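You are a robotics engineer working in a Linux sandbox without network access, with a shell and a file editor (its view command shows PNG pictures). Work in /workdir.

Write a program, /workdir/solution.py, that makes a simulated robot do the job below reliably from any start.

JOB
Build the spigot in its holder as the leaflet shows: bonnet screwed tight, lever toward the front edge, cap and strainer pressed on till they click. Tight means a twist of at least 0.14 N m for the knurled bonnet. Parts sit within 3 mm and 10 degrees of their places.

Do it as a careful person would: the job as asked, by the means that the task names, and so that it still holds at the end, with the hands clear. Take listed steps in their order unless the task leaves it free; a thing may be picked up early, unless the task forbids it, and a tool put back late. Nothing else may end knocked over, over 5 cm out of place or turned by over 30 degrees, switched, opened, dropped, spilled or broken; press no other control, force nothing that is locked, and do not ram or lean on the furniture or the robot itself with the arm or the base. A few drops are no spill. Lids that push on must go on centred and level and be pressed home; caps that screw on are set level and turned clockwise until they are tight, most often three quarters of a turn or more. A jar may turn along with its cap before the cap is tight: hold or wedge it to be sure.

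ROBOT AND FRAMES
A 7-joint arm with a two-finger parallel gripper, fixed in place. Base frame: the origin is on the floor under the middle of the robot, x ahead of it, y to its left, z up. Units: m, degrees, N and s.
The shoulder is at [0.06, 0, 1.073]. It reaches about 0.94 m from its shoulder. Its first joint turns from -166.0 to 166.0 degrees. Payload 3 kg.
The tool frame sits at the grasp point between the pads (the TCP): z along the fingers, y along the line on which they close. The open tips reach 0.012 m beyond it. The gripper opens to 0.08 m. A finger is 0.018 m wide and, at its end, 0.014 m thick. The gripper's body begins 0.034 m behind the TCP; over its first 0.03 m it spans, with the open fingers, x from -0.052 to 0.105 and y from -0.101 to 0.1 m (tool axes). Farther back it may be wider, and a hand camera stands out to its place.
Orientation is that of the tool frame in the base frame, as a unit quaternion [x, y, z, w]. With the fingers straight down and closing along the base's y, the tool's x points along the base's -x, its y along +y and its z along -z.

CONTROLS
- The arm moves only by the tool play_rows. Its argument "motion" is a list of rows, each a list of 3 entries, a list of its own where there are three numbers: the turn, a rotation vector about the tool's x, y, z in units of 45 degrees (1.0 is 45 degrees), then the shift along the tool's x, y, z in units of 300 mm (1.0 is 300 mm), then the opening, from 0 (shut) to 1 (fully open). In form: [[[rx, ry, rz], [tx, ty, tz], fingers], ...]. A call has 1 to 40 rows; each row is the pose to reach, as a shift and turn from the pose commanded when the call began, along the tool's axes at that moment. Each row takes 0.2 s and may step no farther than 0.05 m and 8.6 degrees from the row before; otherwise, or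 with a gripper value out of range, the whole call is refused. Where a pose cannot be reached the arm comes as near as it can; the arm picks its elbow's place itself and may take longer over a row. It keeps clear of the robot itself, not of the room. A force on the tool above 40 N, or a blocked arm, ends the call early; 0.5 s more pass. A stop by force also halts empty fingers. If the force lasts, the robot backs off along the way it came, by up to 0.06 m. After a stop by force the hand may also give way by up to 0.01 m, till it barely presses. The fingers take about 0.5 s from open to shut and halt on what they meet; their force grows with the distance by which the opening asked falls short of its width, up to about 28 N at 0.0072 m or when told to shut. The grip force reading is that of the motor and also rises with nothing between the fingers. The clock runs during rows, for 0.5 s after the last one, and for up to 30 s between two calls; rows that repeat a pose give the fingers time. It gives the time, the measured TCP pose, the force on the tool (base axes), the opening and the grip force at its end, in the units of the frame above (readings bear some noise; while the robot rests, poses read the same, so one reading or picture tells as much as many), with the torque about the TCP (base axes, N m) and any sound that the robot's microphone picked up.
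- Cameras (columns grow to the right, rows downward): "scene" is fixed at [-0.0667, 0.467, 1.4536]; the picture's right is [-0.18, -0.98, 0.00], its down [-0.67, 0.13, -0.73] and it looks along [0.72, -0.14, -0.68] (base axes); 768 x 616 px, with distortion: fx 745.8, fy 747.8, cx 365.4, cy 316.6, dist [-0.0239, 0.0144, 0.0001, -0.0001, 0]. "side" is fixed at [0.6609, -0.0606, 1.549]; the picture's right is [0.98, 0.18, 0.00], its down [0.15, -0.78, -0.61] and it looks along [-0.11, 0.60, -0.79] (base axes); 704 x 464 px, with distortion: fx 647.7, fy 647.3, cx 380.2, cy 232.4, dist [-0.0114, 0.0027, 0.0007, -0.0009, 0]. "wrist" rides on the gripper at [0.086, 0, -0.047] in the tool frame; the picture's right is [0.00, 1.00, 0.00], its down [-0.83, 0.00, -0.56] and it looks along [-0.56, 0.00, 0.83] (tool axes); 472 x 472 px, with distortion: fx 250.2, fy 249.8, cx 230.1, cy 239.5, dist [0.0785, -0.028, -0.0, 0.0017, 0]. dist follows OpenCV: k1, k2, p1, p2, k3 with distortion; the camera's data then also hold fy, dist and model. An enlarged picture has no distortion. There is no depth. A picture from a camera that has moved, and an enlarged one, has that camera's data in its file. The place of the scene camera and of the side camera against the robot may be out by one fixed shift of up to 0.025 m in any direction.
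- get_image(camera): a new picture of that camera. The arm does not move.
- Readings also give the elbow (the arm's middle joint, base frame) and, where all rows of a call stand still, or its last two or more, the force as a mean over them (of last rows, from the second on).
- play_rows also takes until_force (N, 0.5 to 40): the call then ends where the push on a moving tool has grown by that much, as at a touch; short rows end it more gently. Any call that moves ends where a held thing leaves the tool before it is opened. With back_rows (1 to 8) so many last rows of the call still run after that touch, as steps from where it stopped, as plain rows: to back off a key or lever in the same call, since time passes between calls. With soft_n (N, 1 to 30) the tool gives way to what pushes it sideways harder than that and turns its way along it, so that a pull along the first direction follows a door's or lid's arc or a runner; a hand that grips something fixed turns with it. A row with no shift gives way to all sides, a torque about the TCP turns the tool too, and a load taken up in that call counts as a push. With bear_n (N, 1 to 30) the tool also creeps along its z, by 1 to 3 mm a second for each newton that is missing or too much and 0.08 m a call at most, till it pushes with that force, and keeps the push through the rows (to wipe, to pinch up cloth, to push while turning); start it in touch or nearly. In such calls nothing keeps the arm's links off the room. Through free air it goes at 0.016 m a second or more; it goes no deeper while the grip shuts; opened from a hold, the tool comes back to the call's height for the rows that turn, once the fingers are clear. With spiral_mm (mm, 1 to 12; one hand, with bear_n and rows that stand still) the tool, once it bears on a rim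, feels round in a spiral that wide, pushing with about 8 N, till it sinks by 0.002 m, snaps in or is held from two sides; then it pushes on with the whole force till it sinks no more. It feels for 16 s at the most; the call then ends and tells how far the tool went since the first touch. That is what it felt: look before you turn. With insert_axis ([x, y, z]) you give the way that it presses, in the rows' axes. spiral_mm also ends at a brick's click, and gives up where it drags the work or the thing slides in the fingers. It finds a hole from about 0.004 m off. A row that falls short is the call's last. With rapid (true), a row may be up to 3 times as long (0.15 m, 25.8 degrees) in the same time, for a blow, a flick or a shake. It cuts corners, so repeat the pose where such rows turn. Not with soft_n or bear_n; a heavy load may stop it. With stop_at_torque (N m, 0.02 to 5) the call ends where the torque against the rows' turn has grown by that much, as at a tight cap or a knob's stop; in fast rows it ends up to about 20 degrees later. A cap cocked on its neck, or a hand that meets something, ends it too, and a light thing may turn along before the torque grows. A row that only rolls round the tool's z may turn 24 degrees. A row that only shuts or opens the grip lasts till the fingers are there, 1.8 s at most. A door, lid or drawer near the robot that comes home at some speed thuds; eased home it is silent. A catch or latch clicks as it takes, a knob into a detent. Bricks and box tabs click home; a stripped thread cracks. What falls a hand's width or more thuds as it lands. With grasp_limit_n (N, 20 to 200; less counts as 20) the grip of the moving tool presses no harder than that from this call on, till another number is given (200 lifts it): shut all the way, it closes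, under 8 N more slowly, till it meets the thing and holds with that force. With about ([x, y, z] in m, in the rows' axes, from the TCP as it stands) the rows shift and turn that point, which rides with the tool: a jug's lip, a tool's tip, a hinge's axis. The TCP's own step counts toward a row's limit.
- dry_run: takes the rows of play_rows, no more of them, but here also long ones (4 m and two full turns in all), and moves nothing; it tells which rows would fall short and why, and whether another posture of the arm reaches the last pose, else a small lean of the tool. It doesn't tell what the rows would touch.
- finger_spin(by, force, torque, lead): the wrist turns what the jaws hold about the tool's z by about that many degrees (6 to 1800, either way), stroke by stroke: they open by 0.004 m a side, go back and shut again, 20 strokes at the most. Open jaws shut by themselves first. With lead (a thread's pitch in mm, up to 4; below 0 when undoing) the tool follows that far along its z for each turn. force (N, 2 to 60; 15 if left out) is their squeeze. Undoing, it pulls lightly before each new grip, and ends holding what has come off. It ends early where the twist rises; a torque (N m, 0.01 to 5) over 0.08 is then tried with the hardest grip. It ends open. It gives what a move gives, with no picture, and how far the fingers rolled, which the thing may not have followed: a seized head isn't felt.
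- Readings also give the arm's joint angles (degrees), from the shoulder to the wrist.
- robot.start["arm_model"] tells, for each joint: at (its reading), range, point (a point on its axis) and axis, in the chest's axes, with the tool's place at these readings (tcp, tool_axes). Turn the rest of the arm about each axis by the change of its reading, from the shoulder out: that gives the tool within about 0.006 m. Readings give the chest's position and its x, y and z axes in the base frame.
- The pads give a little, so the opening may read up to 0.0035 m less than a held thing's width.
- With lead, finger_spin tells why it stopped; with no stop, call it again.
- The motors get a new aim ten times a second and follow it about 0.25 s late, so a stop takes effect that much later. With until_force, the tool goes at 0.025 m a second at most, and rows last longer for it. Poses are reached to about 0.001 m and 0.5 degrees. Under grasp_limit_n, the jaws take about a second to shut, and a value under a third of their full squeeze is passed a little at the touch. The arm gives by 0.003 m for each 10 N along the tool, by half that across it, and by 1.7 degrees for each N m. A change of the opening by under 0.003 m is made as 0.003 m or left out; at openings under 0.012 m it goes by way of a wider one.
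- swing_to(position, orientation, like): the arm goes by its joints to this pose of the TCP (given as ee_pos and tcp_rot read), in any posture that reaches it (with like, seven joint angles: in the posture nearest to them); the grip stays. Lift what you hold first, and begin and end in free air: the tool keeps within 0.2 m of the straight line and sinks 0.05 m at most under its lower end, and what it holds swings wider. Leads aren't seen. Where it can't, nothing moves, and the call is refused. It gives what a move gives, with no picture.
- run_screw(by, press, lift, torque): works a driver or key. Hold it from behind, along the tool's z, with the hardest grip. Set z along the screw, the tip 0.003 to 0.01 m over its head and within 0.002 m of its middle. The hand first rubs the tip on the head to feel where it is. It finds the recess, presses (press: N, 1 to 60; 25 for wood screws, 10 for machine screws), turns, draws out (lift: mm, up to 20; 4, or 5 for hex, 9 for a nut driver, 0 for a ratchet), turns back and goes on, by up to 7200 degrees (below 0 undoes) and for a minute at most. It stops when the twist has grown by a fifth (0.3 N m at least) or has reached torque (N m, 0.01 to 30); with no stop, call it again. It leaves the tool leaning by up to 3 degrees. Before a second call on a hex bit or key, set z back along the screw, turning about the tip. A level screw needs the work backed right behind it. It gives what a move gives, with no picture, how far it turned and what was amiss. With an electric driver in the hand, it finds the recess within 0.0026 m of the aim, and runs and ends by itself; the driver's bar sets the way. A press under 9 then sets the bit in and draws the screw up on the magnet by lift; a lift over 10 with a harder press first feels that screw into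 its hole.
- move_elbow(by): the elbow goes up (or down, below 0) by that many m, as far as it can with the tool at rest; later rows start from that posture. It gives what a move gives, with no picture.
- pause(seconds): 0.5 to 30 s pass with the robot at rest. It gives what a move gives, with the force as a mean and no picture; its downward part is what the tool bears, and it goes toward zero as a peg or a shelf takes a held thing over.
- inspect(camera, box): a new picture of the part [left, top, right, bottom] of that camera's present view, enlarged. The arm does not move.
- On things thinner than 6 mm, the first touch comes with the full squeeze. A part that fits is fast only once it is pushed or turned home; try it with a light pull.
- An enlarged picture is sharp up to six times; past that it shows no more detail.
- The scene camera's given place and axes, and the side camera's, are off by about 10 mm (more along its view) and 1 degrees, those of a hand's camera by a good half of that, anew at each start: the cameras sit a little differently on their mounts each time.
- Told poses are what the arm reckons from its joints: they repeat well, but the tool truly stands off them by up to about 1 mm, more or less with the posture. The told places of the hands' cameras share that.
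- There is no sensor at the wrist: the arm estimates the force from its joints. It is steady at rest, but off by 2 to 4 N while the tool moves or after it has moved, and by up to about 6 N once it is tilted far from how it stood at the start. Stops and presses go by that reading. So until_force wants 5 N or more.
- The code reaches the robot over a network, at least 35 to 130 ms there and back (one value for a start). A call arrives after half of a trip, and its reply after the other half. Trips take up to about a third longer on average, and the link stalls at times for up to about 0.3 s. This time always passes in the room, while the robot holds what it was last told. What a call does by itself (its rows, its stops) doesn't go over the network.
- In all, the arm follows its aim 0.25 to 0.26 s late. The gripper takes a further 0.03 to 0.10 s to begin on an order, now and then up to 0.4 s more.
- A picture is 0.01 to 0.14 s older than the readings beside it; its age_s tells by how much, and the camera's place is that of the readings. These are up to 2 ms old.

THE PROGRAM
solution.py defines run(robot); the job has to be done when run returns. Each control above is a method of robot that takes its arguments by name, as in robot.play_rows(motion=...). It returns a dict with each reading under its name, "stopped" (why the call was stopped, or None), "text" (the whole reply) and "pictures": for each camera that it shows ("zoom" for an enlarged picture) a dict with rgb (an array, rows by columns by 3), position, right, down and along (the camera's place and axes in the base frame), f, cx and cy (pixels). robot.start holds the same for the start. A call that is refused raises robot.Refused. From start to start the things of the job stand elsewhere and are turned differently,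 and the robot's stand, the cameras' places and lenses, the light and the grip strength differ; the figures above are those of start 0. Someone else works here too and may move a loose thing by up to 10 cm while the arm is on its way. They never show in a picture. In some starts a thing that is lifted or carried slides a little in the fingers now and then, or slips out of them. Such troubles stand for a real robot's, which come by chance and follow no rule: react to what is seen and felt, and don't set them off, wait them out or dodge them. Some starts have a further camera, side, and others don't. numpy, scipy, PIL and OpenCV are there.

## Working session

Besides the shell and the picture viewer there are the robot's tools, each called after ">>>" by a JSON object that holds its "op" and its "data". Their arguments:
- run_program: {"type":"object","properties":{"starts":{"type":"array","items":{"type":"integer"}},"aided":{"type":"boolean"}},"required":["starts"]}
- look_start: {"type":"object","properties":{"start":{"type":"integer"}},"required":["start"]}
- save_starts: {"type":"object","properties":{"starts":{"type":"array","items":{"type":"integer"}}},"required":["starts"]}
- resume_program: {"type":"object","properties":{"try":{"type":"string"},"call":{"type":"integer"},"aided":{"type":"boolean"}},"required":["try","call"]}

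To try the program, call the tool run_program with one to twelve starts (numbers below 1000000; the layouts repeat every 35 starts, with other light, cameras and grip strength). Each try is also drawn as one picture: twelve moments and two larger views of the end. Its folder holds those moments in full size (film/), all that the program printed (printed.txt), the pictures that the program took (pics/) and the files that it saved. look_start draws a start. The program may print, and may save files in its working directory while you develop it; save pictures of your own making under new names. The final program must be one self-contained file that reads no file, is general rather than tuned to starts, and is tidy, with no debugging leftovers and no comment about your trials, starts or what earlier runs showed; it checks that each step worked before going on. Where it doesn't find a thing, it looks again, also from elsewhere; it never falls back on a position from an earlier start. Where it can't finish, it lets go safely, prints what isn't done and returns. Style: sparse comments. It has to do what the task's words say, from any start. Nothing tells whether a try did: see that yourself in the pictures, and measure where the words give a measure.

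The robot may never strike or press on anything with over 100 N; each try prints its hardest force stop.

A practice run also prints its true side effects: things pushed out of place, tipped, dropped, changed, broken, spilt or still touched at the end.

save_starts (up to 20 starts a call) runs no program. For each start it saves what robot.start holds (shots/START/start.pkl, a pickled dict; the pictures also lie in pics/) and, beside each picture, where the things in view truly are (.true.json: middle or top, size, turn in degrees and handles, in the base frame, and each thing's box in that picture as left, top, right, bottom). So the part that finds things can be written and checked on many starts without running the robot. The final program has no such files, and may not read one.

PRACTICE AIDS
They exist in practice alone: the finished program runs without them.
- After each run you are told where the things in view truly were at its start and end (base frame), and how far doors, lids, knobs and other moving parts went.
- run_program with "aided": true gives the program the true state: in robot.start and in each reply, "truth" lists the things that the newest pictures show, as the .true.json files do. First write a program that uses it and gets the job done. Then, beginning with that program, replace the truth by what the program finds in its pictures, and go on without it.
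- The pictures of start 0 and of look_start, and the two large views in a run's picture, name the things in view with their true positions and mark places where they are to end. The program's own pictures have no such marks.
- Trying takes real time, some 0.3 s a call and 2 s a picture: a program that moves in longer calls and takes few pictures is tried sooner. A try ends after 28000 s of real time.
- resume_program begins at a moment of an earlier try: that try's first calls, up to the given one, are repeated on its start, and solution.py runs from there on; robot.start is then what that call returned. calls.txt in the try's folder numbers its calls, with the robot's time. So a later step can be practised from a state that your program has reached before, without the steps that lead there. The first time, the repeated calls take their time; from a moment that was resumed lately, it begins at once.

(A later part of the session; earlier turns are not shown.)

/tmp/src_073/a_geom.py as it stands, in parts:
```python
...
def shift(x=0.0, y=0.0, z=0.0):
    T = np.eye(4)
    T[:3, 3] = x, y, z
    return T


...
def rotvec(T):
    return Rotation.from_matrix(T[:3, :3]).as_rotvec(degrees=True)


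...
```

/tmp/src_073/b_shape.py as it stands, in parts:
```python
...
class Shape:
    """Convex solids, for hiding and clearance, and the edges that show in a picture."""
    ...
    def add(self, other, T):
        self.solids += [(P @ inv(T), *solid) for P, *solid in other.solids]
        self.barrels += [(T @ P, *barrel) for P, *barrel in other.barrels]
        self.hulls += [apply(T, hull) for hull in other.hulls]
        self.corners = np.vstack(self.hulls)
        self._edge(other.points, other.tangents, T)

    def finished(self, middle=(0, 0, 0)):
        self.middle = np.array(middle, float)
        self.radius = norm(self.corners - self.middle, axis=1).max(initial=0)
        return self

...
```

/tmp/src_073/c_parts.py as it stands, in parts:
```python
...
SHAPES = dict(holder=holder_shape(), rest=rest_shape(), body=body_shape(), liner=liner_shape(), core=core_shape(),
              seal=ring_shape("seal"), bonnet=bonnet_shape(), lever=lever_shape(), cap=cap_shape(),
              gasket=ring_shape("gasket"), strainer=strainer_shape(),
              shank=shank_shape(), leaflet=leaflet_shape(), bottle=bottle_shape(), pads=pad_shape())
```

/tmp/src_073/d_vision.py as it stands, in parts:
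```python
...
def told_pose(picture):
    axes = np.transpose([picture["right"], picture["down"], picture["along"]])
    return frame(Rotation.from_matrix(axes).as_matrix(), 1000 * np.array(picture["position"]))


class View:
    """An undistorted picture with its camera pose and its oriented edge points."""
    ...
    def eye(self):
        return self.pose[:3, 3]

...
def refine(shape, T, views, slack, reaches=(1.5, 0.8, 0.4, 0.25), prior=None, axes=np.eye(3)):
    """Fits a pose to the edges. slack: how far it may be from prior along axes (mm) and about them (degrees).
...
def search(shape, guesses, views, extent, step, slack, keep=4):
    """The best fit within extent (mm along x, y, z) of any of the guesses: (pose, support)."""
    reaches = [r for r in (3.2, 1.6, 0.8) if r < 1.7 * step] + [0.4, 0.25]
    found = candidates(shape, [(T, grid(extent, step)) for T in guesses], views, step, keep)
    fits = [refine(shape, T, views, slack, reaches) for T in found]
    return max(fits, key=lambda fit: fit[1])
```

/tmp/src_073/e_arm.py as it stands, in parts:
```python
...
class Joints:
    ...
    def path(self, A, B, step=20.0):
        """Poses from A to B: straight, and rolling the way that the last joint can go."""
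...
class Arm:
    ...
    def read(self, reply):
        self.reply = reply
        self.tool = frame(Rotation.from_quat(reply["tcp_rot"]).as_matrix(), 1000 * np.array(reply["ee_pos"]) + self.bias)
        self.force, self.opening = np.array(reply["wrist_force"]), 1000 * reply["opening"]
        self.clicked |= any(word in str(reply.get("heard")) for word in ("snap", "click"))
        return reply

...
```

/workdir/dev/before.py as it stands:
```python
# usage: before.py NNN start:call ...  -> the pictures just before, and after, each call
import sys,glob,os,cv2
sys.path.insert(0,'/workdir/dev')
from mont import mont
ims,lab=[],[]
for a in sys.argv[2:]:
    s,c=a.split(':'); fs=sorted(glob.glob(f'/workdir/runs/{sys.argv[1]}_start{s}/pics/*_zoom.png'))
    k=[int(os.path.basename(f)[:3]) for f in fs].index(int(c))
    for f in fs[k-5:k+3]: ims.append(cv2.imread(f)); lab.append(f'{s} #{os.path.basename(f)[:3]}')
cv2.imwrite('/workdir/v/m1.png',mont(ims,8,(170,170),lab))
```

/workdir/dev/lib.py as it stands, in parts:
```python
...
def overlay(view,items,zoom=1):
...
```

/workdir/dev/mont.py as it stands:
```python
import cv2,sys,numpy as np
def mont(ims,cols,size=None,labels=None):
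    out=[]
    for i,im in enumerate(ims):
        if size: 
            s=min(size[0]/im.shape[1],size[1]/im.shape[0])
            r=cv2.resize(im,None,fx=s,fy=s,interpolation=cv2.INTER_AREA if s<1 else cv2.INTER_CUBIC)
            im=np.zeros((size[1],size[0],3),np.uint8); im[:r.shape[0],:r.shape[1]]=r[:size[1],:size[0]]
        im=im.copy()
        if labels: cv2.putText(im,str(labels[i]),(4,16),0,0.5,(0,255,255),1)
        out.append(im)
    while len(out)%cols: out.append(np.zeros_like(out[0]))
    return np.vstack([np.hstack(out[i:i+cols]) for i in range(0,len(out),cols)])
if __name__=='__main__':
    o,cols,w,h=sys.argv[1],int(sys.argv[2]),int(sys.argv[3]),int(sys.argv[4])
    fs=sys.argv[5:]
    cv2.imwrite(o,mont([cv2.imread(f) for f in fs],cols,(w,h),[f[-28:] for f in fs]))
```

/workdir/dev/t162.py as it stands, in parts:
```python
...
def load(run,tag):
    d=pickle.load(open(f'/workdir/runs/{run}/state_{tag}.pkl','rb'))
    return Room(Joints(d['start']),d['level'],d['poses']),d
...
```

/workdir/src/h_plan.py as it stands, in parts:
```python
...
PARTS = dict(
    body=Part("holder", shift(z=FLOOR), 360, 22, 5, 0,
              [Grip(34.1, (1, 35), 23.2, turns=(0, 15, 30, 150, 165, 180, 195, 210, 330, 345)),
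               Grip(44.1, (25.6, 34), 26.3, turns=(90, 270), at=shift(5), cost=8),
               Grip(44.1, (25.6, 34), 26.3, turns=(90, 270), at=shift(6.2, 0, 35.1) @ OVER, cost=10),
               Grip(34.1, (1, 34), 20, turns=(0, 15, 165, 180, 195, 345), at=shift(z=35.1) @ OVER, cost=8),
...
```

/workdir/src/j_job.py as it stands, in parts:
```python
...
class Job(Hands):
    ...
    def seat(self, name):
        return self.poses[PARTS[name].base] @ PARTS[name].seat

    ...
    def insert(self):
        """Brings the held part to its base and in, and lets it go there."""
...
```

```bash
cd /workdir && python3 dev/before.py 084 277:183 277:211 280:190 280:354 282:272 283:120 && for s in 276 277 278 279 280 281 282 283 284 285 286 287; do echo "== $s: $(cat runs/084_start$s/printed.txt | tr '\n' ' ')"; grep -i -c "thud" runs/084_start$s/calls.txt; grep -i "held thing\|thud\|crack" runs/084_start$s/calls.txt | cut -c1-200 | head -5; done; head -5 runs/084_start277/calls.txt
```

```text
== 276: The spigot is built. 
0
== 277: The spigot is built. 
0
== 278: The spigot is built. 
0
== 279: The spigot is built. 
0
== 280: The spigot is built. 
0
== 281: The spigot is built. 
0
== 282: The spigot is built. 
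0
== 283: The spigot is built. 
0
== 284: The spigot is built. 
0
== 285: The spigot is built. 
0
== 286: The spigot is built. 
0
== 287: The spigot is built. 
0
1 1.2 s play_rows
2 5.4 s swing_to
3 6.4 s play_rows
4 6.5 s inspect
5 6.7 s inspect
```

View /workdir/v/m1.png

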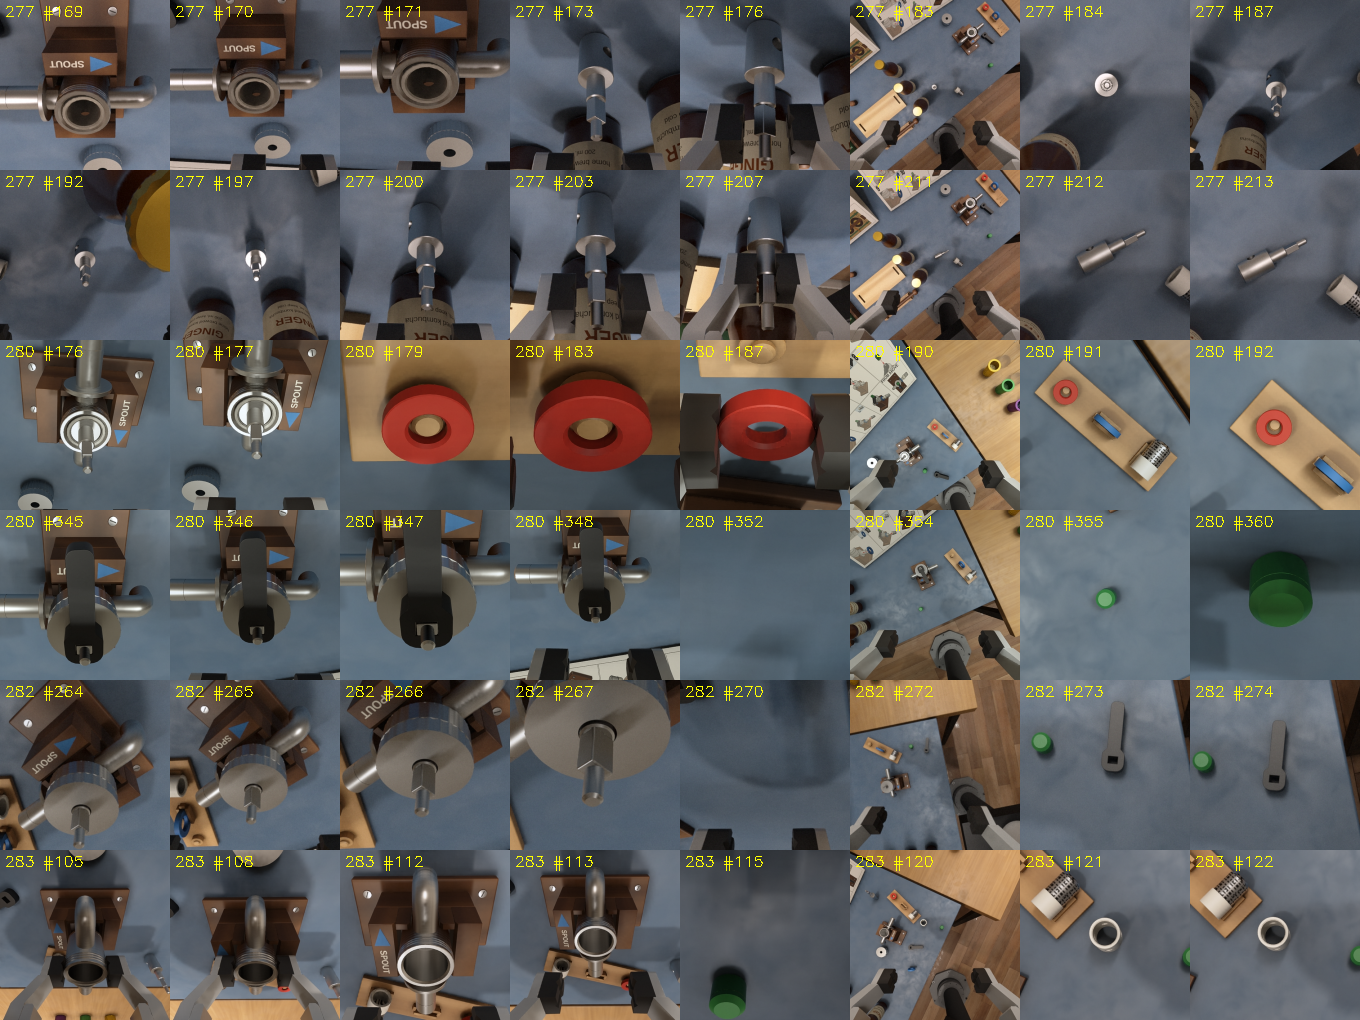

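```bash
cd /workdir && ls shots | head -50 | tr '\n' ' '; echo; ls shots/$(ls shots | head -1) shots/$(ls shots | head -1)/pics; python3 - <<'E'
import json,glob
f=sorted(glob.glob('/workdir/shots/*/pics/*scene*.true.json'))[0]
print(f); print(json.dumps(json.load(open(f)))[:1800])
E
tail -45 runs/084_start276/calls.txt; sed -n 520,760p solution.py
```

```text
0 1 10 11 12 13 14 15 16 17 18 19 2 20 21 22 23 24 241 25 26 27 28 29 3 30 31 32 33 34 4 5 6 7 8 9 
shots/0:
pics
start.pkl

shots/0/pics:
000_scene.json
000_scene.png
000_scene.true.json
000_side.json
000_side.png
000_side.true.json
000_wrist.json
000_wrist.png
000_wrist.true.json
/workdir/shots/0/pics/000_scene.true.json
{"time_s": 0.0, "things": [{"name": "spigot body", "centre": [0.444, 0.559, 0.758], "size": [0.1, 0.034, 0.036], "yaw": 1.0, "tilt": 0, "foot_top_z": [0.74, 0.776], "box": [195, 437, 230, 523]}, {"name": "valve liner", "centre": [0.666, 0.426, 0.755], "size": [0.026, 0.026, 0.03], "yaw": 46.0, "tilt": 0, "foot_top_z": [0.74, 0.77], "box": [298, 313, 319, 342]}, {"name": "valve core", "centre": [0.471, 0.409, 0.773], "size": [0.02, 0.02, 0.066], "yaw": 50.0, "tilt": 0, "foot_top_z": [0.74, 0.806], "box": [335, 409, 353, 454]}, {"name": "stem seal", "centre": [0.716, 0.389, 0.755], "size": [0.026, 0.026, 0.005], "yaw": -30.0, "tilt": 0, "foot_top_z": [0.753, 0.758], "box": [321, 293, 340, 307]}, {"name": "spigot lever", "centre": [0.52, 0.323, 0.746], "size": [0.02, 0.062, 0.012], "yaw": -6.0, "tilt": 0, "foot_top_z": [0.74, 0.752], "box": [382, 394, 433, 414]}, {"name": "shank gasket", "centre": [0.688, 0.341, 0.762], "size": [0.032, 0.032, 0.006], "yaw": -120.0, "tilt": 90, "foot_top_z": [0.745, 0.779], "box": [356, 295, 379, 314]}, {"name": "knurled bonnet", "centre": [0.524, 0.61, 0.75], "size":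 [0.042, 0.042, 0.02], "yaw": -38.0, "tilt": 0, "foot_top_z": [0.74, 0.76], "box": [149, 412, 188, 451]}, {"name": "stem cap", "centre": [0.528, 0.395, 0.748], "size": [0.017, 0.017, 0.015], "yaw": -14.0, "tilt": 0, "foot_top_z": [0.74, 0.755], "box": [341, 398, 355, 415]}, {"name": "mesh strainer", "centre": [0.663, 0.289, 0.757], "size": [0.023, 0.023, 0.04], "yaw": 136.0, "tilt": 93, "foot_top_z": [0.745, 0.77], "box": [396, 302, 419, 331]}]}
423 754.9 s play_rows
424 755.0 s inspect
425 755.4 s inspect
426 755.7 s inspect
427 757.3 s play_rows
428 757.5 s inspect
429 757.9 s inspect
430 759.0 s play_rows
431 761.5 s play_rows
432 761.6 s inspect
433 762.9 s play_rows
434 764.6 s play_rows
435 764.7 s inspect
436 765.1 s inspect
437 765.9 s inspect
438 766.3 s inspect
439 766.7 s inspect
440 774.5 s play_rows
441 774.6 s inspect
442 787.4 s play_rows
443 787.5 s inspect
444 797.4 s play_rows
445 800.2 s play_rows
446 802.1 s play_rows
447 802.2 s inspect
448 816.1 s play_rows
449 819.0 s play_rows
450 820.8 s play_rows
451 821.0 s inspect
452 831.5 s play_rows
453 834.3 s play_rows
454 836.1 s play_rows
455 836.3 s inspect
456 837.7 s play_rows
457 839.8 s play_rows
458 840.0 s inspect
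459 842.5 s play_rows
460 843.8 s play_rows
461 845.5 s play_rows
462 846.7 s play_rows
463 848.4 s play_rows
464 848.5 s inspect
465 848.9 s inspect
466 852.2 s play_rows
467 854.1 s play_rows
    at, normal = view.normals(apply(T, points), tangents @ T[:3, :3].T)
    return normal, view.nearest(at, normal, reach)


def pull(view, T, points, tangents, about, reach):
    """The normal equations by which a view's edges shift a pose and turn it about a point."""
    pixels = max(reach * view.scale(about), 1.2)
    normal, gap = gaps(view, T, points, tangents, pixels)
    ok = np.isfinite(gap)
    placed, n = apply(T, points[ok]), normal[ok]
    p = (placed - view.eye) @ view.pose[:3, :3]
    g = np.c_[n, -np.sum(n * p[:, :2], 1) / p[:, 2]] * (view.f / p[:, 2:]) @ view.pose[:3, :3].T
    J = np.c_[g, np.radians(np.cross(placed - about, g))]
    w = 0.5 / (1 + (2.5 * gap[ok] / pixels) ** 2) ** 2 / max(1, pixels / 2) ** 2
    return (J.T * w) @ J, (J.T * w) @ gap[ok]


def refine(shape, T, views, slack, reaches=(1.5, 0.8, 0.4, 0.25), prior=None, axes=np.eye(3)):
    """Fits a pose to the edges. slack: how far it may be from prior along axes (mm) and about them (degrees).

    Returns the pose and the share of its edges that the views show."""
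    prior = T if prior is None else prior
    free = np.kron(np.eye(2), axes) * np.array(slack, float)
    scaled = np.linalg.pinv(free)
    for reach in reaches:
        seen = [(view, *visible(shape, T, view)) for view in views]
        for _ in range(3):
            about = apply(T, shape.middle)
            A, b = np.eye(6), -scaled @ np.r_[about - apply(prior, shape.middle), rotvec(T @ inv(prior))]
            for view, points, tangents in seen:
                stiffness, force = pull(view, T, points, tangents, about, reach)
                A, b = A + free.T @ stiffness @ free, b + free.T @ force
            T = nudge(T, free @ np.linalg.solve(A, b), about)
    return T, support(shape, T, views, seen)


def support(shape, T, views, seen=None, reach=0.2):
    hits, count = 0.0, 8
    for view, points, tangents in seen or [(view, *visible(shape, T, view)) for view in views]:
        pixels = max(reach * view.scale(apply(T, shape.middle)), 1.2)
        gap = gaps(view, T, points, tangents, pixels)[1]
        hits += np.nansum(np.clip(1.3 - abs(gap) / pixels, 0, 1))
        count += len(points)
    return hits / count


def swivel(shape, T, views, period):
    """The best fit among those turns of T about its own z that leave it as level as it is: (pose, support)."""
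    reach = 1.3 if period == 360 else 0.4
    turns = [T @ turn(Z, a) for a in range(0, period or 1, 3)]
    turns = [P for P in turns if period < 360 or max(abs(P - T)[2, :2]) < 0.15]
    turns.sort(key=lambda P: -support(shape, P, views, reach=reach))
    fits = [refine(shape, P, views, (0.5, 0.5, 0.2, 0.3, 0.3, 3), (reach, 0.5, 0.25), axes=T[:3, :3]) for P in [T] + turns[:4]]
    return max(fits, key=lambda fit: fit[1])


def sweep(shape, T, views, offsets, blur):
    """Coarse scores of the pose T shifted by each of offsets; blur is the gap (mm) that still counts."""
    score, count = np.zeros(len(offsets)), np.full(len(offsets), 6.0)
    for view in views:
        points, tangents = visible(shape, T, view)
        stride = max(1, len(points) // 90)
        placed = apply(T, points[::stride])
        normal = view.normals(placed, tangents[::stride] @ T[:3, :3].T)[1]
        at = view.project(placed + offsets[:, None])
        inside = view.inside(at)
        pixels = max(blur * view.scale(apply(T, shape.middle)), 1.5)
        score += (np.clip(1 - view.edge_distance(at, normal) / pixels, 0, 1) * inside).sum(1)
        count += len(placed)
    return score / count


def candidates(shape, guesses, views, step, keep):
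    """The likeliest poses among the guesses, each a pose and the offsets to try it at, which lie step apart."""
    found = []
    for T, offsets in guesses:
        score = sweep(shape, T, views, offsets, 1.3 * step)
        for _ in range(max(2, keep // len(guesses))):
            k = score.argmax()
            found.append((score[k], shift(*offsets[k]) @ T))
            score[norm(offsets - offsets[k], axis=1) < 1.8 * step] = -1
    return [T for _, T in sorted(found, key=lambda item: -item[0])[:keep]]


def search(shape, guesses, views, extent, step, slack, keep=4):
    """The best fit within extent (mm along x, y, z) of any of the guesses: (pose, support)."""
    reaches = [r for r in (3.2, 1.6, 0.8) if r < 1.7 * step] + [0.4, 0.25]
    found = candidates(shape, [(T, grid(extent, step)) for T in guesses], views, step, keep)
    fits = [refine(shape, T, views, slack, reaches) for T in found]
    return max(fits, key=lambda fit: fit[1])


# ---------------------------------------------------------------- the arm

DOWN = turn(Y, 180)
MOUNT = frame(np.transpose([Y, (-0.8267, 0, -0.5627), (-0.5627, 0, 0.8267)]), (85.7, 0, -46.6))


def lean_of(T):
    """The turn about a level axis that takes a tool from upright to T."""
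    return unit(np.cross(-Z, T[:3, 2])) * between(-Z, T[:3, 2])


class Joints:
    """The arm's geometry: which posture reaches a pose, and where its links are then."""

    def __init__(self, start):
        model = start["arm_model"]
        chest = frame(np.transpose(start["chest axes"]), 1000 * np.array(start["chest position"]))
        self.zero, self.range = np.array(model["at"]), np.array(model["range"])
        self.points = apply(chest, 1000 * np.array(model["point"]))
        self.axes = unit(np.array(model["axis"]) @ chest[:3, :3].T)
        self.tool = chest @ frame(np.transpose(model["tool_axes"]), 1000 * np.array(model["tcp"]))
        self.shoulder = self.points[0]

    def bearing(self, T):
        return heading(T[:3, 3] - 200 * T[:3, 2] - self.shoulder)

    def roll(self, T):
        """About what the last joint reads at a pose."""
        yaw = heading(-(turn(-lean_of(T)) @ T)[:3, 0])
        middle = self.range[6].mean()
        return wrap(self.bearing(T) - yaw - middle) + middle

    def forward(self, angles):
        R, t = np.tile(np.eye(3), (len(angles), 1, 1)), np.zeros((len(angles), 3))
        points, axes = [], []
        for k in range(7):
            points.append(R @ self.points[k] + t)
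            axes.append(R @ self.axes[k])
            step = Rotation.from_rotvec(axes[k] * (angles[:, [k]] - self.zero[k]), degrees=True).as_matrix()
            R, t = step @ R, np.einsum("nij,nj->ni", step, t - points[k]) + points[k]
        return R @ self.tool[:3, :3], R @ self.tool[:3, 3] + t, np.stack(points, 1), np.stack(axes, 1)

    def solve(self, poses):
        """For each pose: the room (degrees) left to the joints' limits, below 0 if out of reach, their places and their angles."""
        poses = np.array(poses)
        angles = np.array([(self.bearing(T), 45, 0, 85, 0, 55, self.roll(T)) for T in poses])
        limits = self.range.copy()
        limits[3, 0] = 32  # the elbow is straight here
        mobility = np.array([1, 1, 0.15, 1, 0.6, 1, 1])
        for k in range(24):
            R, p, points, axes = self.forward(angles)
            twist = Rotation.from_matrix(poses[:, :3, :3] @ R.transpose(0, 2, 1)).as_rotvec()
            error = np.c_[(poses[:, :3, 3] - p) / 300, twist]
            J = np.concatenate([np.cross(axes, p[:, None] - points) / 300, axes], 2) * mobility[:, None]
            damped = J.transpose(0, 2, 1) @ J + (0.02 if k < 6 else 0.001) * np.eye(6)
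            step = np.degrees(J @ np.linalg.solve(damped, error[..., None]))[..., 0] * mobility
            step /= np.maximum(1, abs(step).max(1, keepdims=True) / 20)
            angles = np.clip(angles + step, *limits.T)
        room = np.minimum(angles - limits[:, 0], limits[:, 1] - angles).min(1)
        # A wrist that passes through its straight pose may come out turned over.
        bend = np.degrees(np.arcsin(np.sin(np.radians(angles[:, 5])) * np.cos(np.radians(angles[:, 4]))))
        return np.where(abs(error).max(1) < 0.002, np.minimum(room, np.maximum(bend + 5, 0)), -1), points, angles

    def path(self, A, B, step=20.0):
        """Poses from A to B: straight, and rolling the way that the last joint can go."""
        yaw = wrap(self.bearing(B) - self.bearing(A)) - self.roll(B) + self.roll(A)
        first, last = lean_of(A), lean_of(B)
        way = B[:3, 3] - A[:3, 3]
        n = int(max(norm(way) / step, (abs(yaw) + norm(last - first)) / 8)) + 1
        upright = turn(-first) @ A
        return [frame((turn(first + k * (last - first)) @ turn(Z, k * yaw) @ upright)[:3, :3], A[:3, 3] + k * way)
                for k in np.arange(1, n + 1) / n]


class Arm:
    """Moves the tool and takes pictures. Poses are in the frame that the wrist camera's told place gives."""

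    def __init__(self, robot):
        self.robot, self.joints = robot, Joints(robot.start)
        self.bias, self.eye_error, self.clicked = np.zeros(3), np.eye(4), False
        self.read(robot.start)
        self.aim, self.asked = self.tool, 80.0
        # The tool's readings wander by a millimetre; a larger offset of the camera's told place is real.
        offset = (inv(self.tool @ MOUNT) @ told_pose(robot.start["pictures"]["wrist"]))[:3, 3]
        self.told_mount = MOUNT @ shift(*offset * (abs(offset) > 1.8))

    def read(self, reply):
        self.reply = reply
        self.tool = frame(Rotation.from_quat(reply["tcp_rot"]).as_matrix(), 1000 * np.array(reply["ee_pos"]) + self.bias)
        self.force, self.opening = np.array(reply["wrist_force"]), 1000 * reply["opening"]
        self.clicked |= any(word in str(reply.get("heard")) for word in ("snap", "click"))
        return reply

    def rows(self, poses):
        steps = [inv(self.aim) @ T for T in poses]
        return [[(rotvec(D) / 45).tolist(), (D[:3, 3] / 300).tolist(), float(self.asked / 80)] for D in steps]

    def play(self, poses, loaded=False, **options):
        """One call. Returns why it stopped, or None. loaded: something may keep the tool from its aim."""
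        try:
            reply = self.read(self.robot.play_rows(motion=self.rows(poses), **options))
        except self.robot.Refused as refusal:
            return str(refusal)
        off = np.r_[poses[-1][:3, 3] - self.tool[:3, 3], rotvec(poses[-1] @ inv(self.tool))]
        slack = np.repeat([40, 10] if loaded else [0.6, 0.3], 3) * (not reply["stopped"])
        self.aim = nudge(self.tool, np.clip(off, -slack, slack), self.tool[:3, 3])
        return reply["stopped"]

    def follow(self, poses, **options):
        for k in range(0, len(poses), 20):
            stopped = self.play(poses[k:k + 20] + poses[-1:] * (k + 20 >= len(poses)), **options)
            if stopped:
                return stopped

    def move(self, goal, step=20.0, **options):
        return self.follow(self.joints.path(self.aim, goal, step), **options)

    def travel(self, poses):
        """Follows a long way in stages. The arm picks its own posture, which lets the elbow sink unless it is raised again."""
        for k in range(0, len(poses), 10):
            sag = self.joints.solve([self.tool])[1][0, 3, 2] - 1000 * self.reply["elbow"][2]
            if sag > 50:
                self.read(self.robot.move_elbow(by=sag / 1000))
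            if stopped := self.follow(poses[k:k + 10]):
                return stopped

    def assume(self, angles):
        """Goes by the joints to a posture. False if the arm finds no way there."""
        R, p = self.joints.forward(np.array([angles]))[:2]
        try:
            self.read(self.robot.swing_to(position=(p[0] / 1000).tolist(), orientation=Rotation.from_matrix(R[0]).as_quat().tolist(),
                                          like=list(map(float, angles))))
        except self.robot.Refused:
            return False
        self.aim = self.tool
        return True

    def swing(self, goal):
        """Goes to a pose high up, in the arm's usual posture.

        If need be it turns round stretched upright, and first backs away from the mast on its stand."""
        wanted = self.joints.solve([goal])[2][0]
        for back in () if self.assume(wanted) else (0, 50):
            arc = np.linspace(0, back * np.sign(self.joints.bearing(self.tool)), 1 + back // 4)
            self.follow([nudge(self.aim, np.r_[0, 0, 0, a * Z], self.joints.shoulder) for a in arc])
            now = self.reply["joint angles"]
            upright = [(angles[0], -25, angles[2], 45, angles[4], 20, angles[6]) for angles in (now, wanted)]
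            if all(self.assume(angles) for a, b in pairwise([now, *upright, wanted]) for angles in np.linspace(a, b, 4)[1:]):
                break
```

>>> {"op": "look_start", "data": {"start": 276}}

```text
time_s: 0.0
ee_pos: [0.4332, 0.2186, 1.0668]
tcp_rot: [0.0, 1.0, 0.0, 0.0]
wrist_force: [0.0, 0.0, 0.0]
moment: [0.0, 0.0, 0.0]
opening: 0.08
grasp_force: 0.0
joint angles: [28.6, -19.6, 1.7, 140.2, 0.7, 59.4, 29.8]
elbow: [0.034, -0.011, 1.3981]
chest position: [-0.0001, 0.0002, 1.073]
chest axes: [[1.0, -0.0004, 0.0], [0.0004, 1.0, 0.0], [0.0, 0.0, 1.0]]
pictures: runs/085_start276/pics/000_scene.png, runs/085_start276/pics/000_wrist.png, runs/085_start276/pics/000_side.png
```

View /workdir/runs/084_start276/film.png

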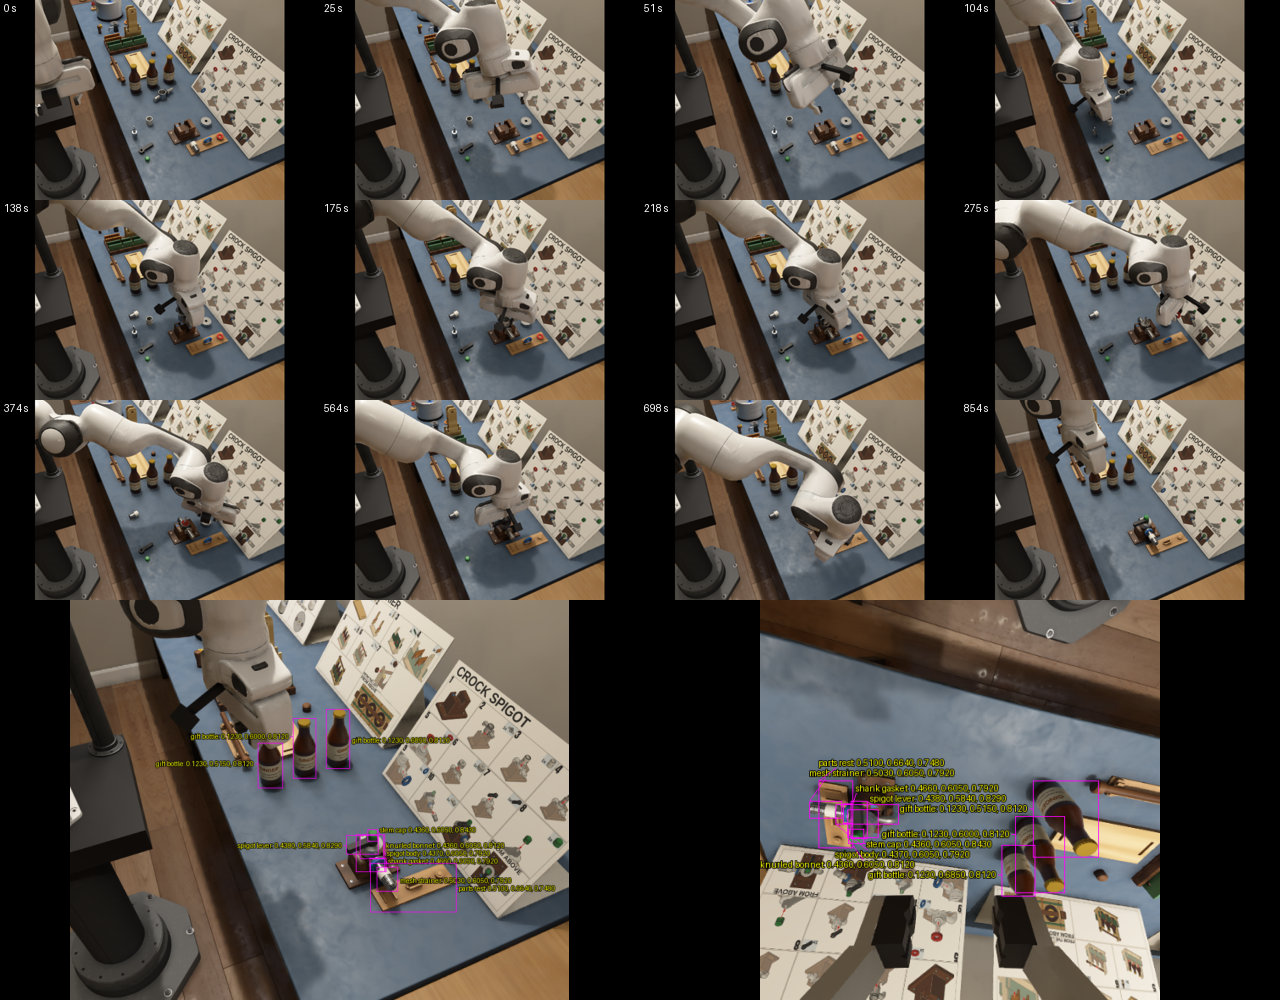

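```bash
cd /workdir && cat dev/lib.py; echo ------; cat dev/run_r.py; echo ------; cat dev/run_dev.py; echo -----; cat dev/t162.py; echo ----; cat dev/build.sh; cat dev/sum.sh; python3 - <<'E'
import sys,glob,os,cv2
sys.path.insert(0,'/workdir/dev')
from mont import mont
fs=sorted(glob.glob('/workdir/runs/084_start276/pics/*_zoom.png'))[-15:]
cv2.imwrite('/workdir/v/m1.png',mont([cv2.imread(f) for f in fs],5,(270,270),[os.path.basename(f)[:3] for f in fs]))
E
```

```text
import glob,os,pickle,sys,time
for _f in sorted(glob.glob('/workdir/src/*.py')): exec(compile(open(_f).read(),_f,'exec'))
from mont import mont
def told(c): return frame(np.array([c['right'],c['down'],c['along']]).T,np.array(c['position'])*1000)
def overlay(view,items,zoom=1):
    im=cv2.resize(view.rgb[:,:,::-1],None,fx=zoom,fy=zoom,interpolation=cv2.INTER_CUBIC).copy()
    for shape,T in items:
        p,t=visible(shape,T,view)
        if not len(p): continue
        px=max(0.2*view.scale(apply(T,shape.middle)),1.2)
        g=gaps(view,T,p,t,px)[1]
        for a,gg in zip(view.project(apply(T,p)),g):
            cv2.circle(im,tuple(int(round(((x+.5)*zoom-.5)*8)) for x in a),9,(0,255,0) if np.isfinite(gg) else (255,0,255),-1,cv2.LINE_AA,3)
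    return im
def logged(run, i):
    d=pickle.load(open(f'/workdir/runs/{run}/log.pkl','rb'))['views'][i]
    v=View(dict(rgb=cv2.imdecode(d['png'],1),f=d['f'],cx=d['centre'][0],cy=d['centre'][1]),d['pose']); v.tool=d['tool']; v.opening=d['opening']; v.truth=d['truth']
    return v
def edge_image(view,zoom=2):
    im=cv2.resize(view.rgb[:,:,::-1],None,fx=zoom,fy=zoom,interpolation=cv2.INTER_CUBIC).copy()
    for a in view.edge_at: cv2.circle(im,tuple(int(round(((x+.5)*zoom-.5)*8)) for x in a),5,(0,0,255),-1,cv2.LINE_AA,3)
    return im
------
def rebuilt(robot, old, upto):
    job = Job(Resumed(robot, old))
    class R: start = old
    job.arm.told_mount = Arm(R).told_mount
    job.arm.asked = 80
    job.find_holder(); job.circle_holder()
    for name in list(PARTS)[:upto]:
        job.poses[name] = job.seat(name); job.built.append(name); job.done.append(name)
    for k, st in enumerate(job.stations()[:2]): job.scan(*st, k)
    return job
def finish(job):
    try: job.build()
    except Exception: note("FAILED", _tb.format_exc())
    job.withdraw(); print(job.done, job.doubts); _save()
------


_run = run
def run(robot):
    try:
        _run(robot)
    finally:
        job = _JOB[0]
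        note('END', 'cpu %.0f real %.0f' % (_time.process_time(), _time.time() - _T0), job.doubts)
        _save(he=job.arm.eye_error, poses=job.poses, start=robot.start)
-----
exec(open('/workdir/dev/lib.py').read())
def note(*a): pass
def load(run,tag):
    d=pickle.load(open(f'/workdir/runs/{run}/state_{tag}.pkl','rb'))
    return Room(Joints(d['start']),d['level'],d['poses']),d
if __name__=='__main__':
    np.set_printoptions(precision=1,suppress=True,linewidth=160)
    for run,tag in (('070_start162','survey'),('067_start127','survey'),('070_start162','gasket')):
        room,d=load(run,tag)
        fut=room.copy()
        for name,part in PARTS.items():
            if name=='strainer': break
            if name not in d['built']: fut.poses[name]=fut.poses[part.base]@part.seat
        seat=fut.poses['body']@PARTS['strainer'].seat
        H=inv(room.poses['holder'])
        print(run,tag,'strainer',(H@room.poses['strainer'])[:3,3],(H@room.poses['strainer'])[:3,2]*10,'body',(H@fut.poses['body'])[:3,3],'shoulder',apply(H,room.joints.shoulder))
        tool=shift(600,0,1000)@DOWN
        t=time.time(); P=Planner(fut); h=P.plan('strainer',fut.poses['strainer'],seat,tool)
        print(' plan',time.time()-t,h and (H@h.lying@h.grasp), h and h.across, h and P.pick_cost('strainer',h))
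        if h: print('  gap',fut.gap([h.lying@h.grasp@shift(z=-k) for k in (0,12,25,45)],h.width+PLAY), fut.joints.solve([h.lying@h.grasp@shift(z=-k) for k in (0,12,25,45)])[0])
        t=time.time(); h=P.plan_aside('strainer',fut.poses['strainer'],tool)
        print(' aside',time.time()-t,h and (H@h.lying@h.grasp), h and h.across)
        t=time.time(); print(' shove',P.plan_shove('strainer') is not None,time.time()-t)
----
#!/bin/sh
cd /workdir
cat src/*.py dev/hook.py "$@" > solution.py && python3 -c "import ast;ast.parse(open('solution.py').read())" && wc -l solution.py
#!/bin/bash
for d in /workdir/runs/$1_start*; do echo "== $(basename $d)"; grep -E "AGAIN|FAILED|hemmed|END|heard|body off|lever yaw|set down|no route|passed its limit|blocked" $d/notes.txt | cut -c1-${W:-110}; done
```

View /workdir/v/m1.png

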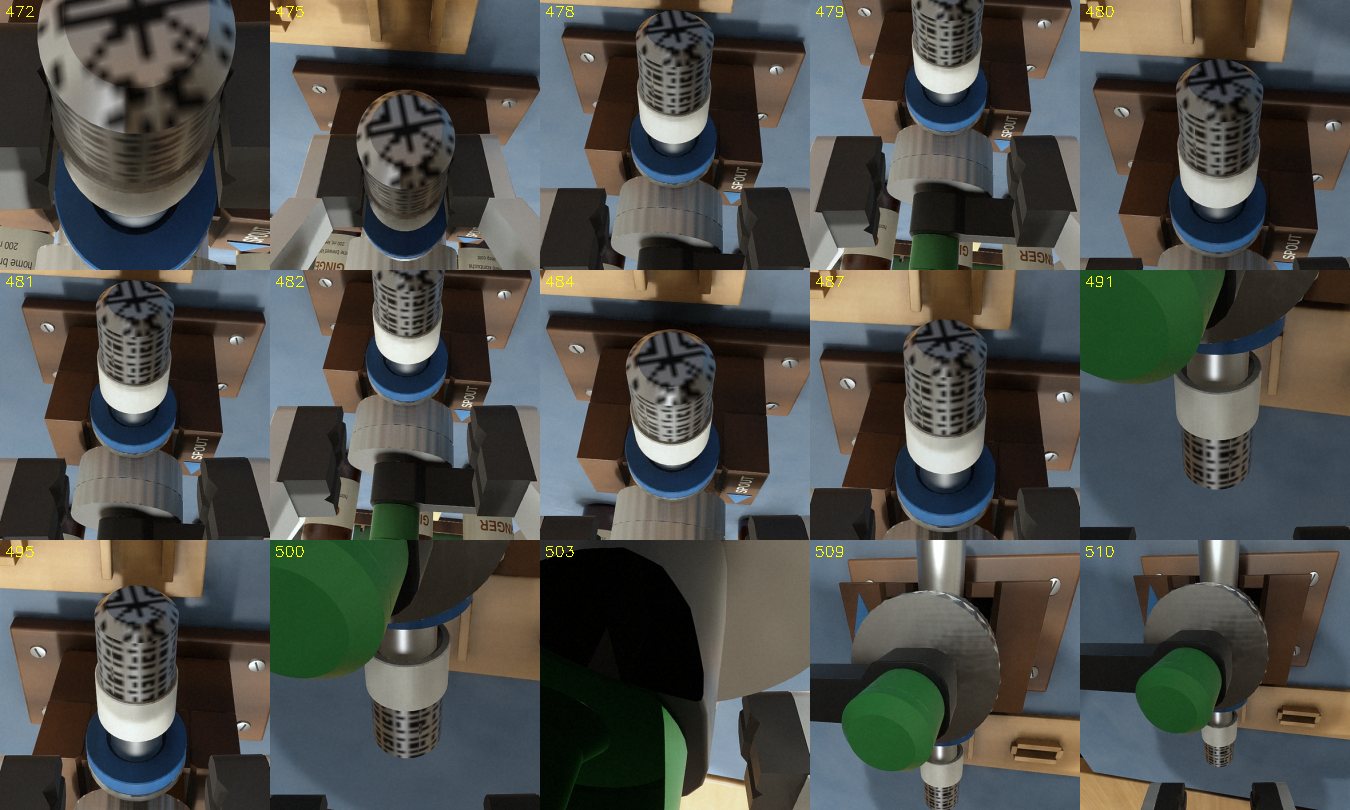

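```bash
cd /workdir && cat > dev/t276.py <<'E'
exec(open('/workdir/dev/lib.py').read())
import json
np.set_printoptions(precision=2,suppress=True,linewidth=160)
def pic(run,k):
    c=json.load(open(f'/workdir/runs/{run}/pics/{k:03d}_zoom.json')); c['rgb']=cv2.imread(f'/workdir/runs/{run}/pics/{k:03d}_zoom.png')[:,:,::-1]
    return View(c,told_pose(c))
ims=[]
for a,b in ((481,482),(509,510)):
    v1,v2=pic('084_start276',a),pic('084_start276',b)
    H0=shift(434.7,605.3,740)
    scr=[(SHAPES[n],H0@PARTS['body'].seat@(np.eye(4) if n=='body' else PARTS[n].seat),-0.1) for n in ('body','bonnet')]
    v1.screens=scr
    H,s=search(SHAPES['holder'],[H0],[v1],(9,9,9),1.5,(5,5,5,1,1,1),keep=8)
    print(a,'holder',H[:3,3],s,rotvec(H))
    shape=Shape(); shape.add(SHAPES['body'],np.eye(4)); shape.add(SHAPES['bonnet'],PARTS['bonnet'].seat); shape.finished(SHAPES['body'].middle)
    v2.screens=[(SHAPES['holder'],H,-0.1)]
    B0=H@PARTS['body'].seat
    for x in np.arange(-3,3.1,1):
        P,s=refine(shape,B0@shift(x),[v2],(2.8,0.5,0.05,0,0,1.5),(0.8,0.4,0.25),B0@shift(x),B0[:3,:3])
        print('  from',x,'->',(inv(B0)@P)[:3,3],round(s,2))
    P=search(shape,[B0],[v2],(7,7,0),0.7,(2.8,2.8,0.05,0,0,1.5))[0]
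    ims+=[overlay(v1,[(SHAPES['holder'],H)]),overlay(v2,[(shape,P)])]
cv2.imwrite('/workdir/v/m1.png',mont(ims,2,(600,600),['a','b','c','d']))
E
OMP_NUM_THREADS=1 python3 dev/t276.py; grep -h "body off\|lever yaw" runs/08[23]_start*/notes.txt | cut -c1-120 | head -90
```

```text
481 holder [444.22 604.5  748.85] 0.6041346926672335 [ 0.11 -0.09 -0.37]
  from -3.0 -> [-2.42 -0.02 -0.  ] 0.3
  from -2.0 -> [-2.35 -0.02 -0.  ] 0.31
  from -1.0 -> [-1.73  0.03  0.  ] 0.26
  from 0.0 -> [-0.26 -0.03  0.  ] 0.18
  from 1.0 -> [ 0.5  -0.13  0.  ] 0.15
  from 2.0 -> [ 2.09 -0.1   0.  ] 0.11
  from 3.0 -> [ 3.57  0.01 -0.  ] 0.15
509 holder [430.64 605.54 750.79] 0.5302361761978583 [-0.25 -0.   -0.37]
  from -3.0 -> [-2.58  0.13 -0.  ] 0.1
  from -2.0 -> [-2.04  0.12 -0.  ] 0.09
  from -1.0 -> [-0.76  0.13 -0.  ] 0.13
  from 0.0 -> [0.14 0.14 0.  ] 0.14
  from 1.0 -> [ 1.41  0.13 -0.01] 0.39
  from 2.0 -> [ 1.59  0.1  -0.  ] 0.28
  from 3.0 -> [ 2.9  0.1 -0. ] 0.15
c261 lever yaw -83.45 core -85.85 []
c278 lever yaw 1.22 core 0.12 []
c394 body off [-1.50 0.79 0.12 | 0.2 -0.1 -0.4]
c406 body off [-0.88 0.23 0.01 | 0.0 -0.0 -0.8]
c290 lever yaw 0.51 core 2.66 []
c417 body off [-1.54 0.30 0.21 | -0.1 -0.2 0.5]
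c431 body off [-0.38 0.25 0.00 | 0.0 -0.0 0.4]
c271 lever yaw -91.37 core -89.28 []
c288 lever yaw 1.98 core 0.89 []
c407 body off [-1.57 0.10 0.15 | 0.0 0.1 0.4]
c429 body off [0.20 -0.25 -0.00 | -0.0 -0.0 0.5]
c275 lever yaw -11.38 core -12.73 []
c289 lever yaw -0.42 core 1.44 []
c416 body off [-1.60 0.47 0.13 | 0.3 0.1 0.6]
c448 body off [-0.74 0.68 0.00 | -0.0 0.0 -0.6]
c261 lever yaw 90.27 core 88.61 []
c276 lever yaw 0.51 core -0.03 []
c452 body off [-1.28 -0.30 0.14 | 0.3 -0.1 -1.4]
c466 body off [-0.68 0.45 0.00 | -0.0 -0.0 -1.3]
c282 lever yaw 90.32 core 89.04 []
c299 lever yaw -1.12 core -2.33 []
c431 body off [-1.07 0.15 0.11 | 0.3 -0.0 -0.5]
c284 lever yaw 87.94 core 87.35 []
c301 lever yaw -0.71 core -0.51 []
c425 body off [-1.64 -0.39 0.08 | -0.0 -0.2 1.0]
c443 body off [-0.16 -0.50 0.00 | 0.0 0.0 -1.1]
c456 body off [0.32 -0.53 -0.00 | 0.0 0.0 -1.4]
c312 lever yaw 79.41 core 81.14 []
c327 lever yaw 1.37 core -2.93 []
c462 body off [-0.30 0.14 0.27 | 0.6 -0.4 -2.7]
c474 body off [-1.33 0.04 0.00 | -0.0 -0.0 -1.5]
c486 body off [-1.51 0.62 0.00 | 0.0 0.0 1.8]
c317 lever yaw -0.98 core -0.24 []
c437 body off [-1.74 -0.54 0.12 | -0.0 0.2 -1.5]
c455 body off [0.04 0.49 -0.01 | -0.0 -0.0 0.7]
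c304 lever yaw 87.87 core 86.92 []
c321 lever yaw -0.17 core -0.49 []
c438 body off [-0.97 0.36 0.32 | 0.7 -0.2 -0.3]
c463 body off [-0.74 -0.01 0.00 | -0.0 -0.0 0.6]
c289 lever yaw -3.12 core -0.52 []
c426 body off [-1.54 -0.41 0.16 | 0.2 0.1 -0.8]
c438 body off [-0.06 -0.47 -0.00 | -0.0 0.0 1.5]
c275 lever yaw -89.29 core -88.81 []
c290 lever yaw 1.63 core 3.43 []
c415 body off [-1.87 0.57 0.11 | -0.1 -0.1 -0.0]
c427 body off [-0.92 0.10 -0.00 | 0.0 -0.0 1.1]
c444 body off [-0.59 0.25 0.00 | 0.0 -0.0 1.4]
c266 lever yaw -1.78 core -2.17 []
c396 body off [-1.50 0.03 0.10 | 0.2 0.0 -1.7]
c416 body off [-0.45 0.32 0.00 | -0.0 0.0 -0.7]
c307 lever yaw 4.98 core 6.16 []
c321 lever yaw 0.29 core -1.27 []
c440 body off [-3.19 -0.34 -0.40 | 0.4 0.1 -1.7]
c454 body off [-1.89 -0.64 0.00 | 0.0 0.0 -0.6]
c476 body off [-1.77 -0.52 0.00 | -0.0 -0.0 1.7]
c359 lever yaw -90.73 core -88.11 []
c376 lever yaw 1.02 core 2.15 []
c500 body off [-2.11 -0.61 0.17 | -0.1 0.2 0.8]
c524 body off [-0.50 -0.06 -0.00 | -0.0 0.0 0.9]
c371 lever yaw 87.23 core 88.16 []
c388 lever yaw 0.79 core -1.92 []
c519 body off [-2.05 -0.21 0.09 | 0.3 -0.0 -0.2]
c533 body off [0.14 -0.29 -0.00 | 0.0 0.0 2.4]
c551 body off [-1.42 -0.37 0.00 | 0.0 0.0 2.0]
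c263 lever yaw 81.98 core 81.57 []
c279 lever yaw 2.14 core -0.90 []
c399 body off [-0.45 0.35 0.21 | 0.1 -0.5 -0.4]
c275 lever yaw -2.42 core -5.69 []
c392 body off [-1.16 -0.09 0.26 | 0.6 -0.1 0.2]
c423 body off [-1.36 0.25 0.01 | 0.0 0.0 -0.6]
c435 body off [0.03 0.58 0.00 | -0.0 0.0 -0.8]
c315 lever yaw -2.13 core -1.89 []
c437 body off [-0.97 -0.71 0.31 | -0.0 0.0 -1.2]
c449 body off [-0.73 -0.32 0.00 | 0.0 0.0 -1.0]
c263 lever yaw -5.07 core -7.41 []
c277 lever yaw -0.83 core 2.20 []
c397 body off [-1.80 -0.13 0.09 | -0.8 -0.2 0.1]
c409 body off [-1.42 0.32 0.00 | -0.0 -0.0 -1.4]
c424 body off [-1.49 0.32 0.00 | -0.0 0.0 -0.0]
c267 lever yaw 3.68 core 1.80 []
c389 body off [-0.73 0.02 0.33 | 0.5 -0.6 -0.6]
c401 body off [-0.39 0.17 0.00 | 0.0 -0.0 -1.2]
c277 lever yaw 5.01 core 4.50 []
c292 lever yaw -2.98 core -0.79 []
c470 body off [-1.77 -0.05 0.14 | 0.2 0.2 -1.4]
c500 body off [-0.80 0.02 -0.00 | -0.0 -0.0 -0.2]
c277 lever yaw -7.75 core -10.44 []
c291 lever yaw 0.13 core 0.57 []
c409 body off [-1.48 -0.21 0.30 | -0.7 -0.2 2.3]
c430 body off [-1.71 -0.55 0.00 | 0.0 0.0 1.6]
```

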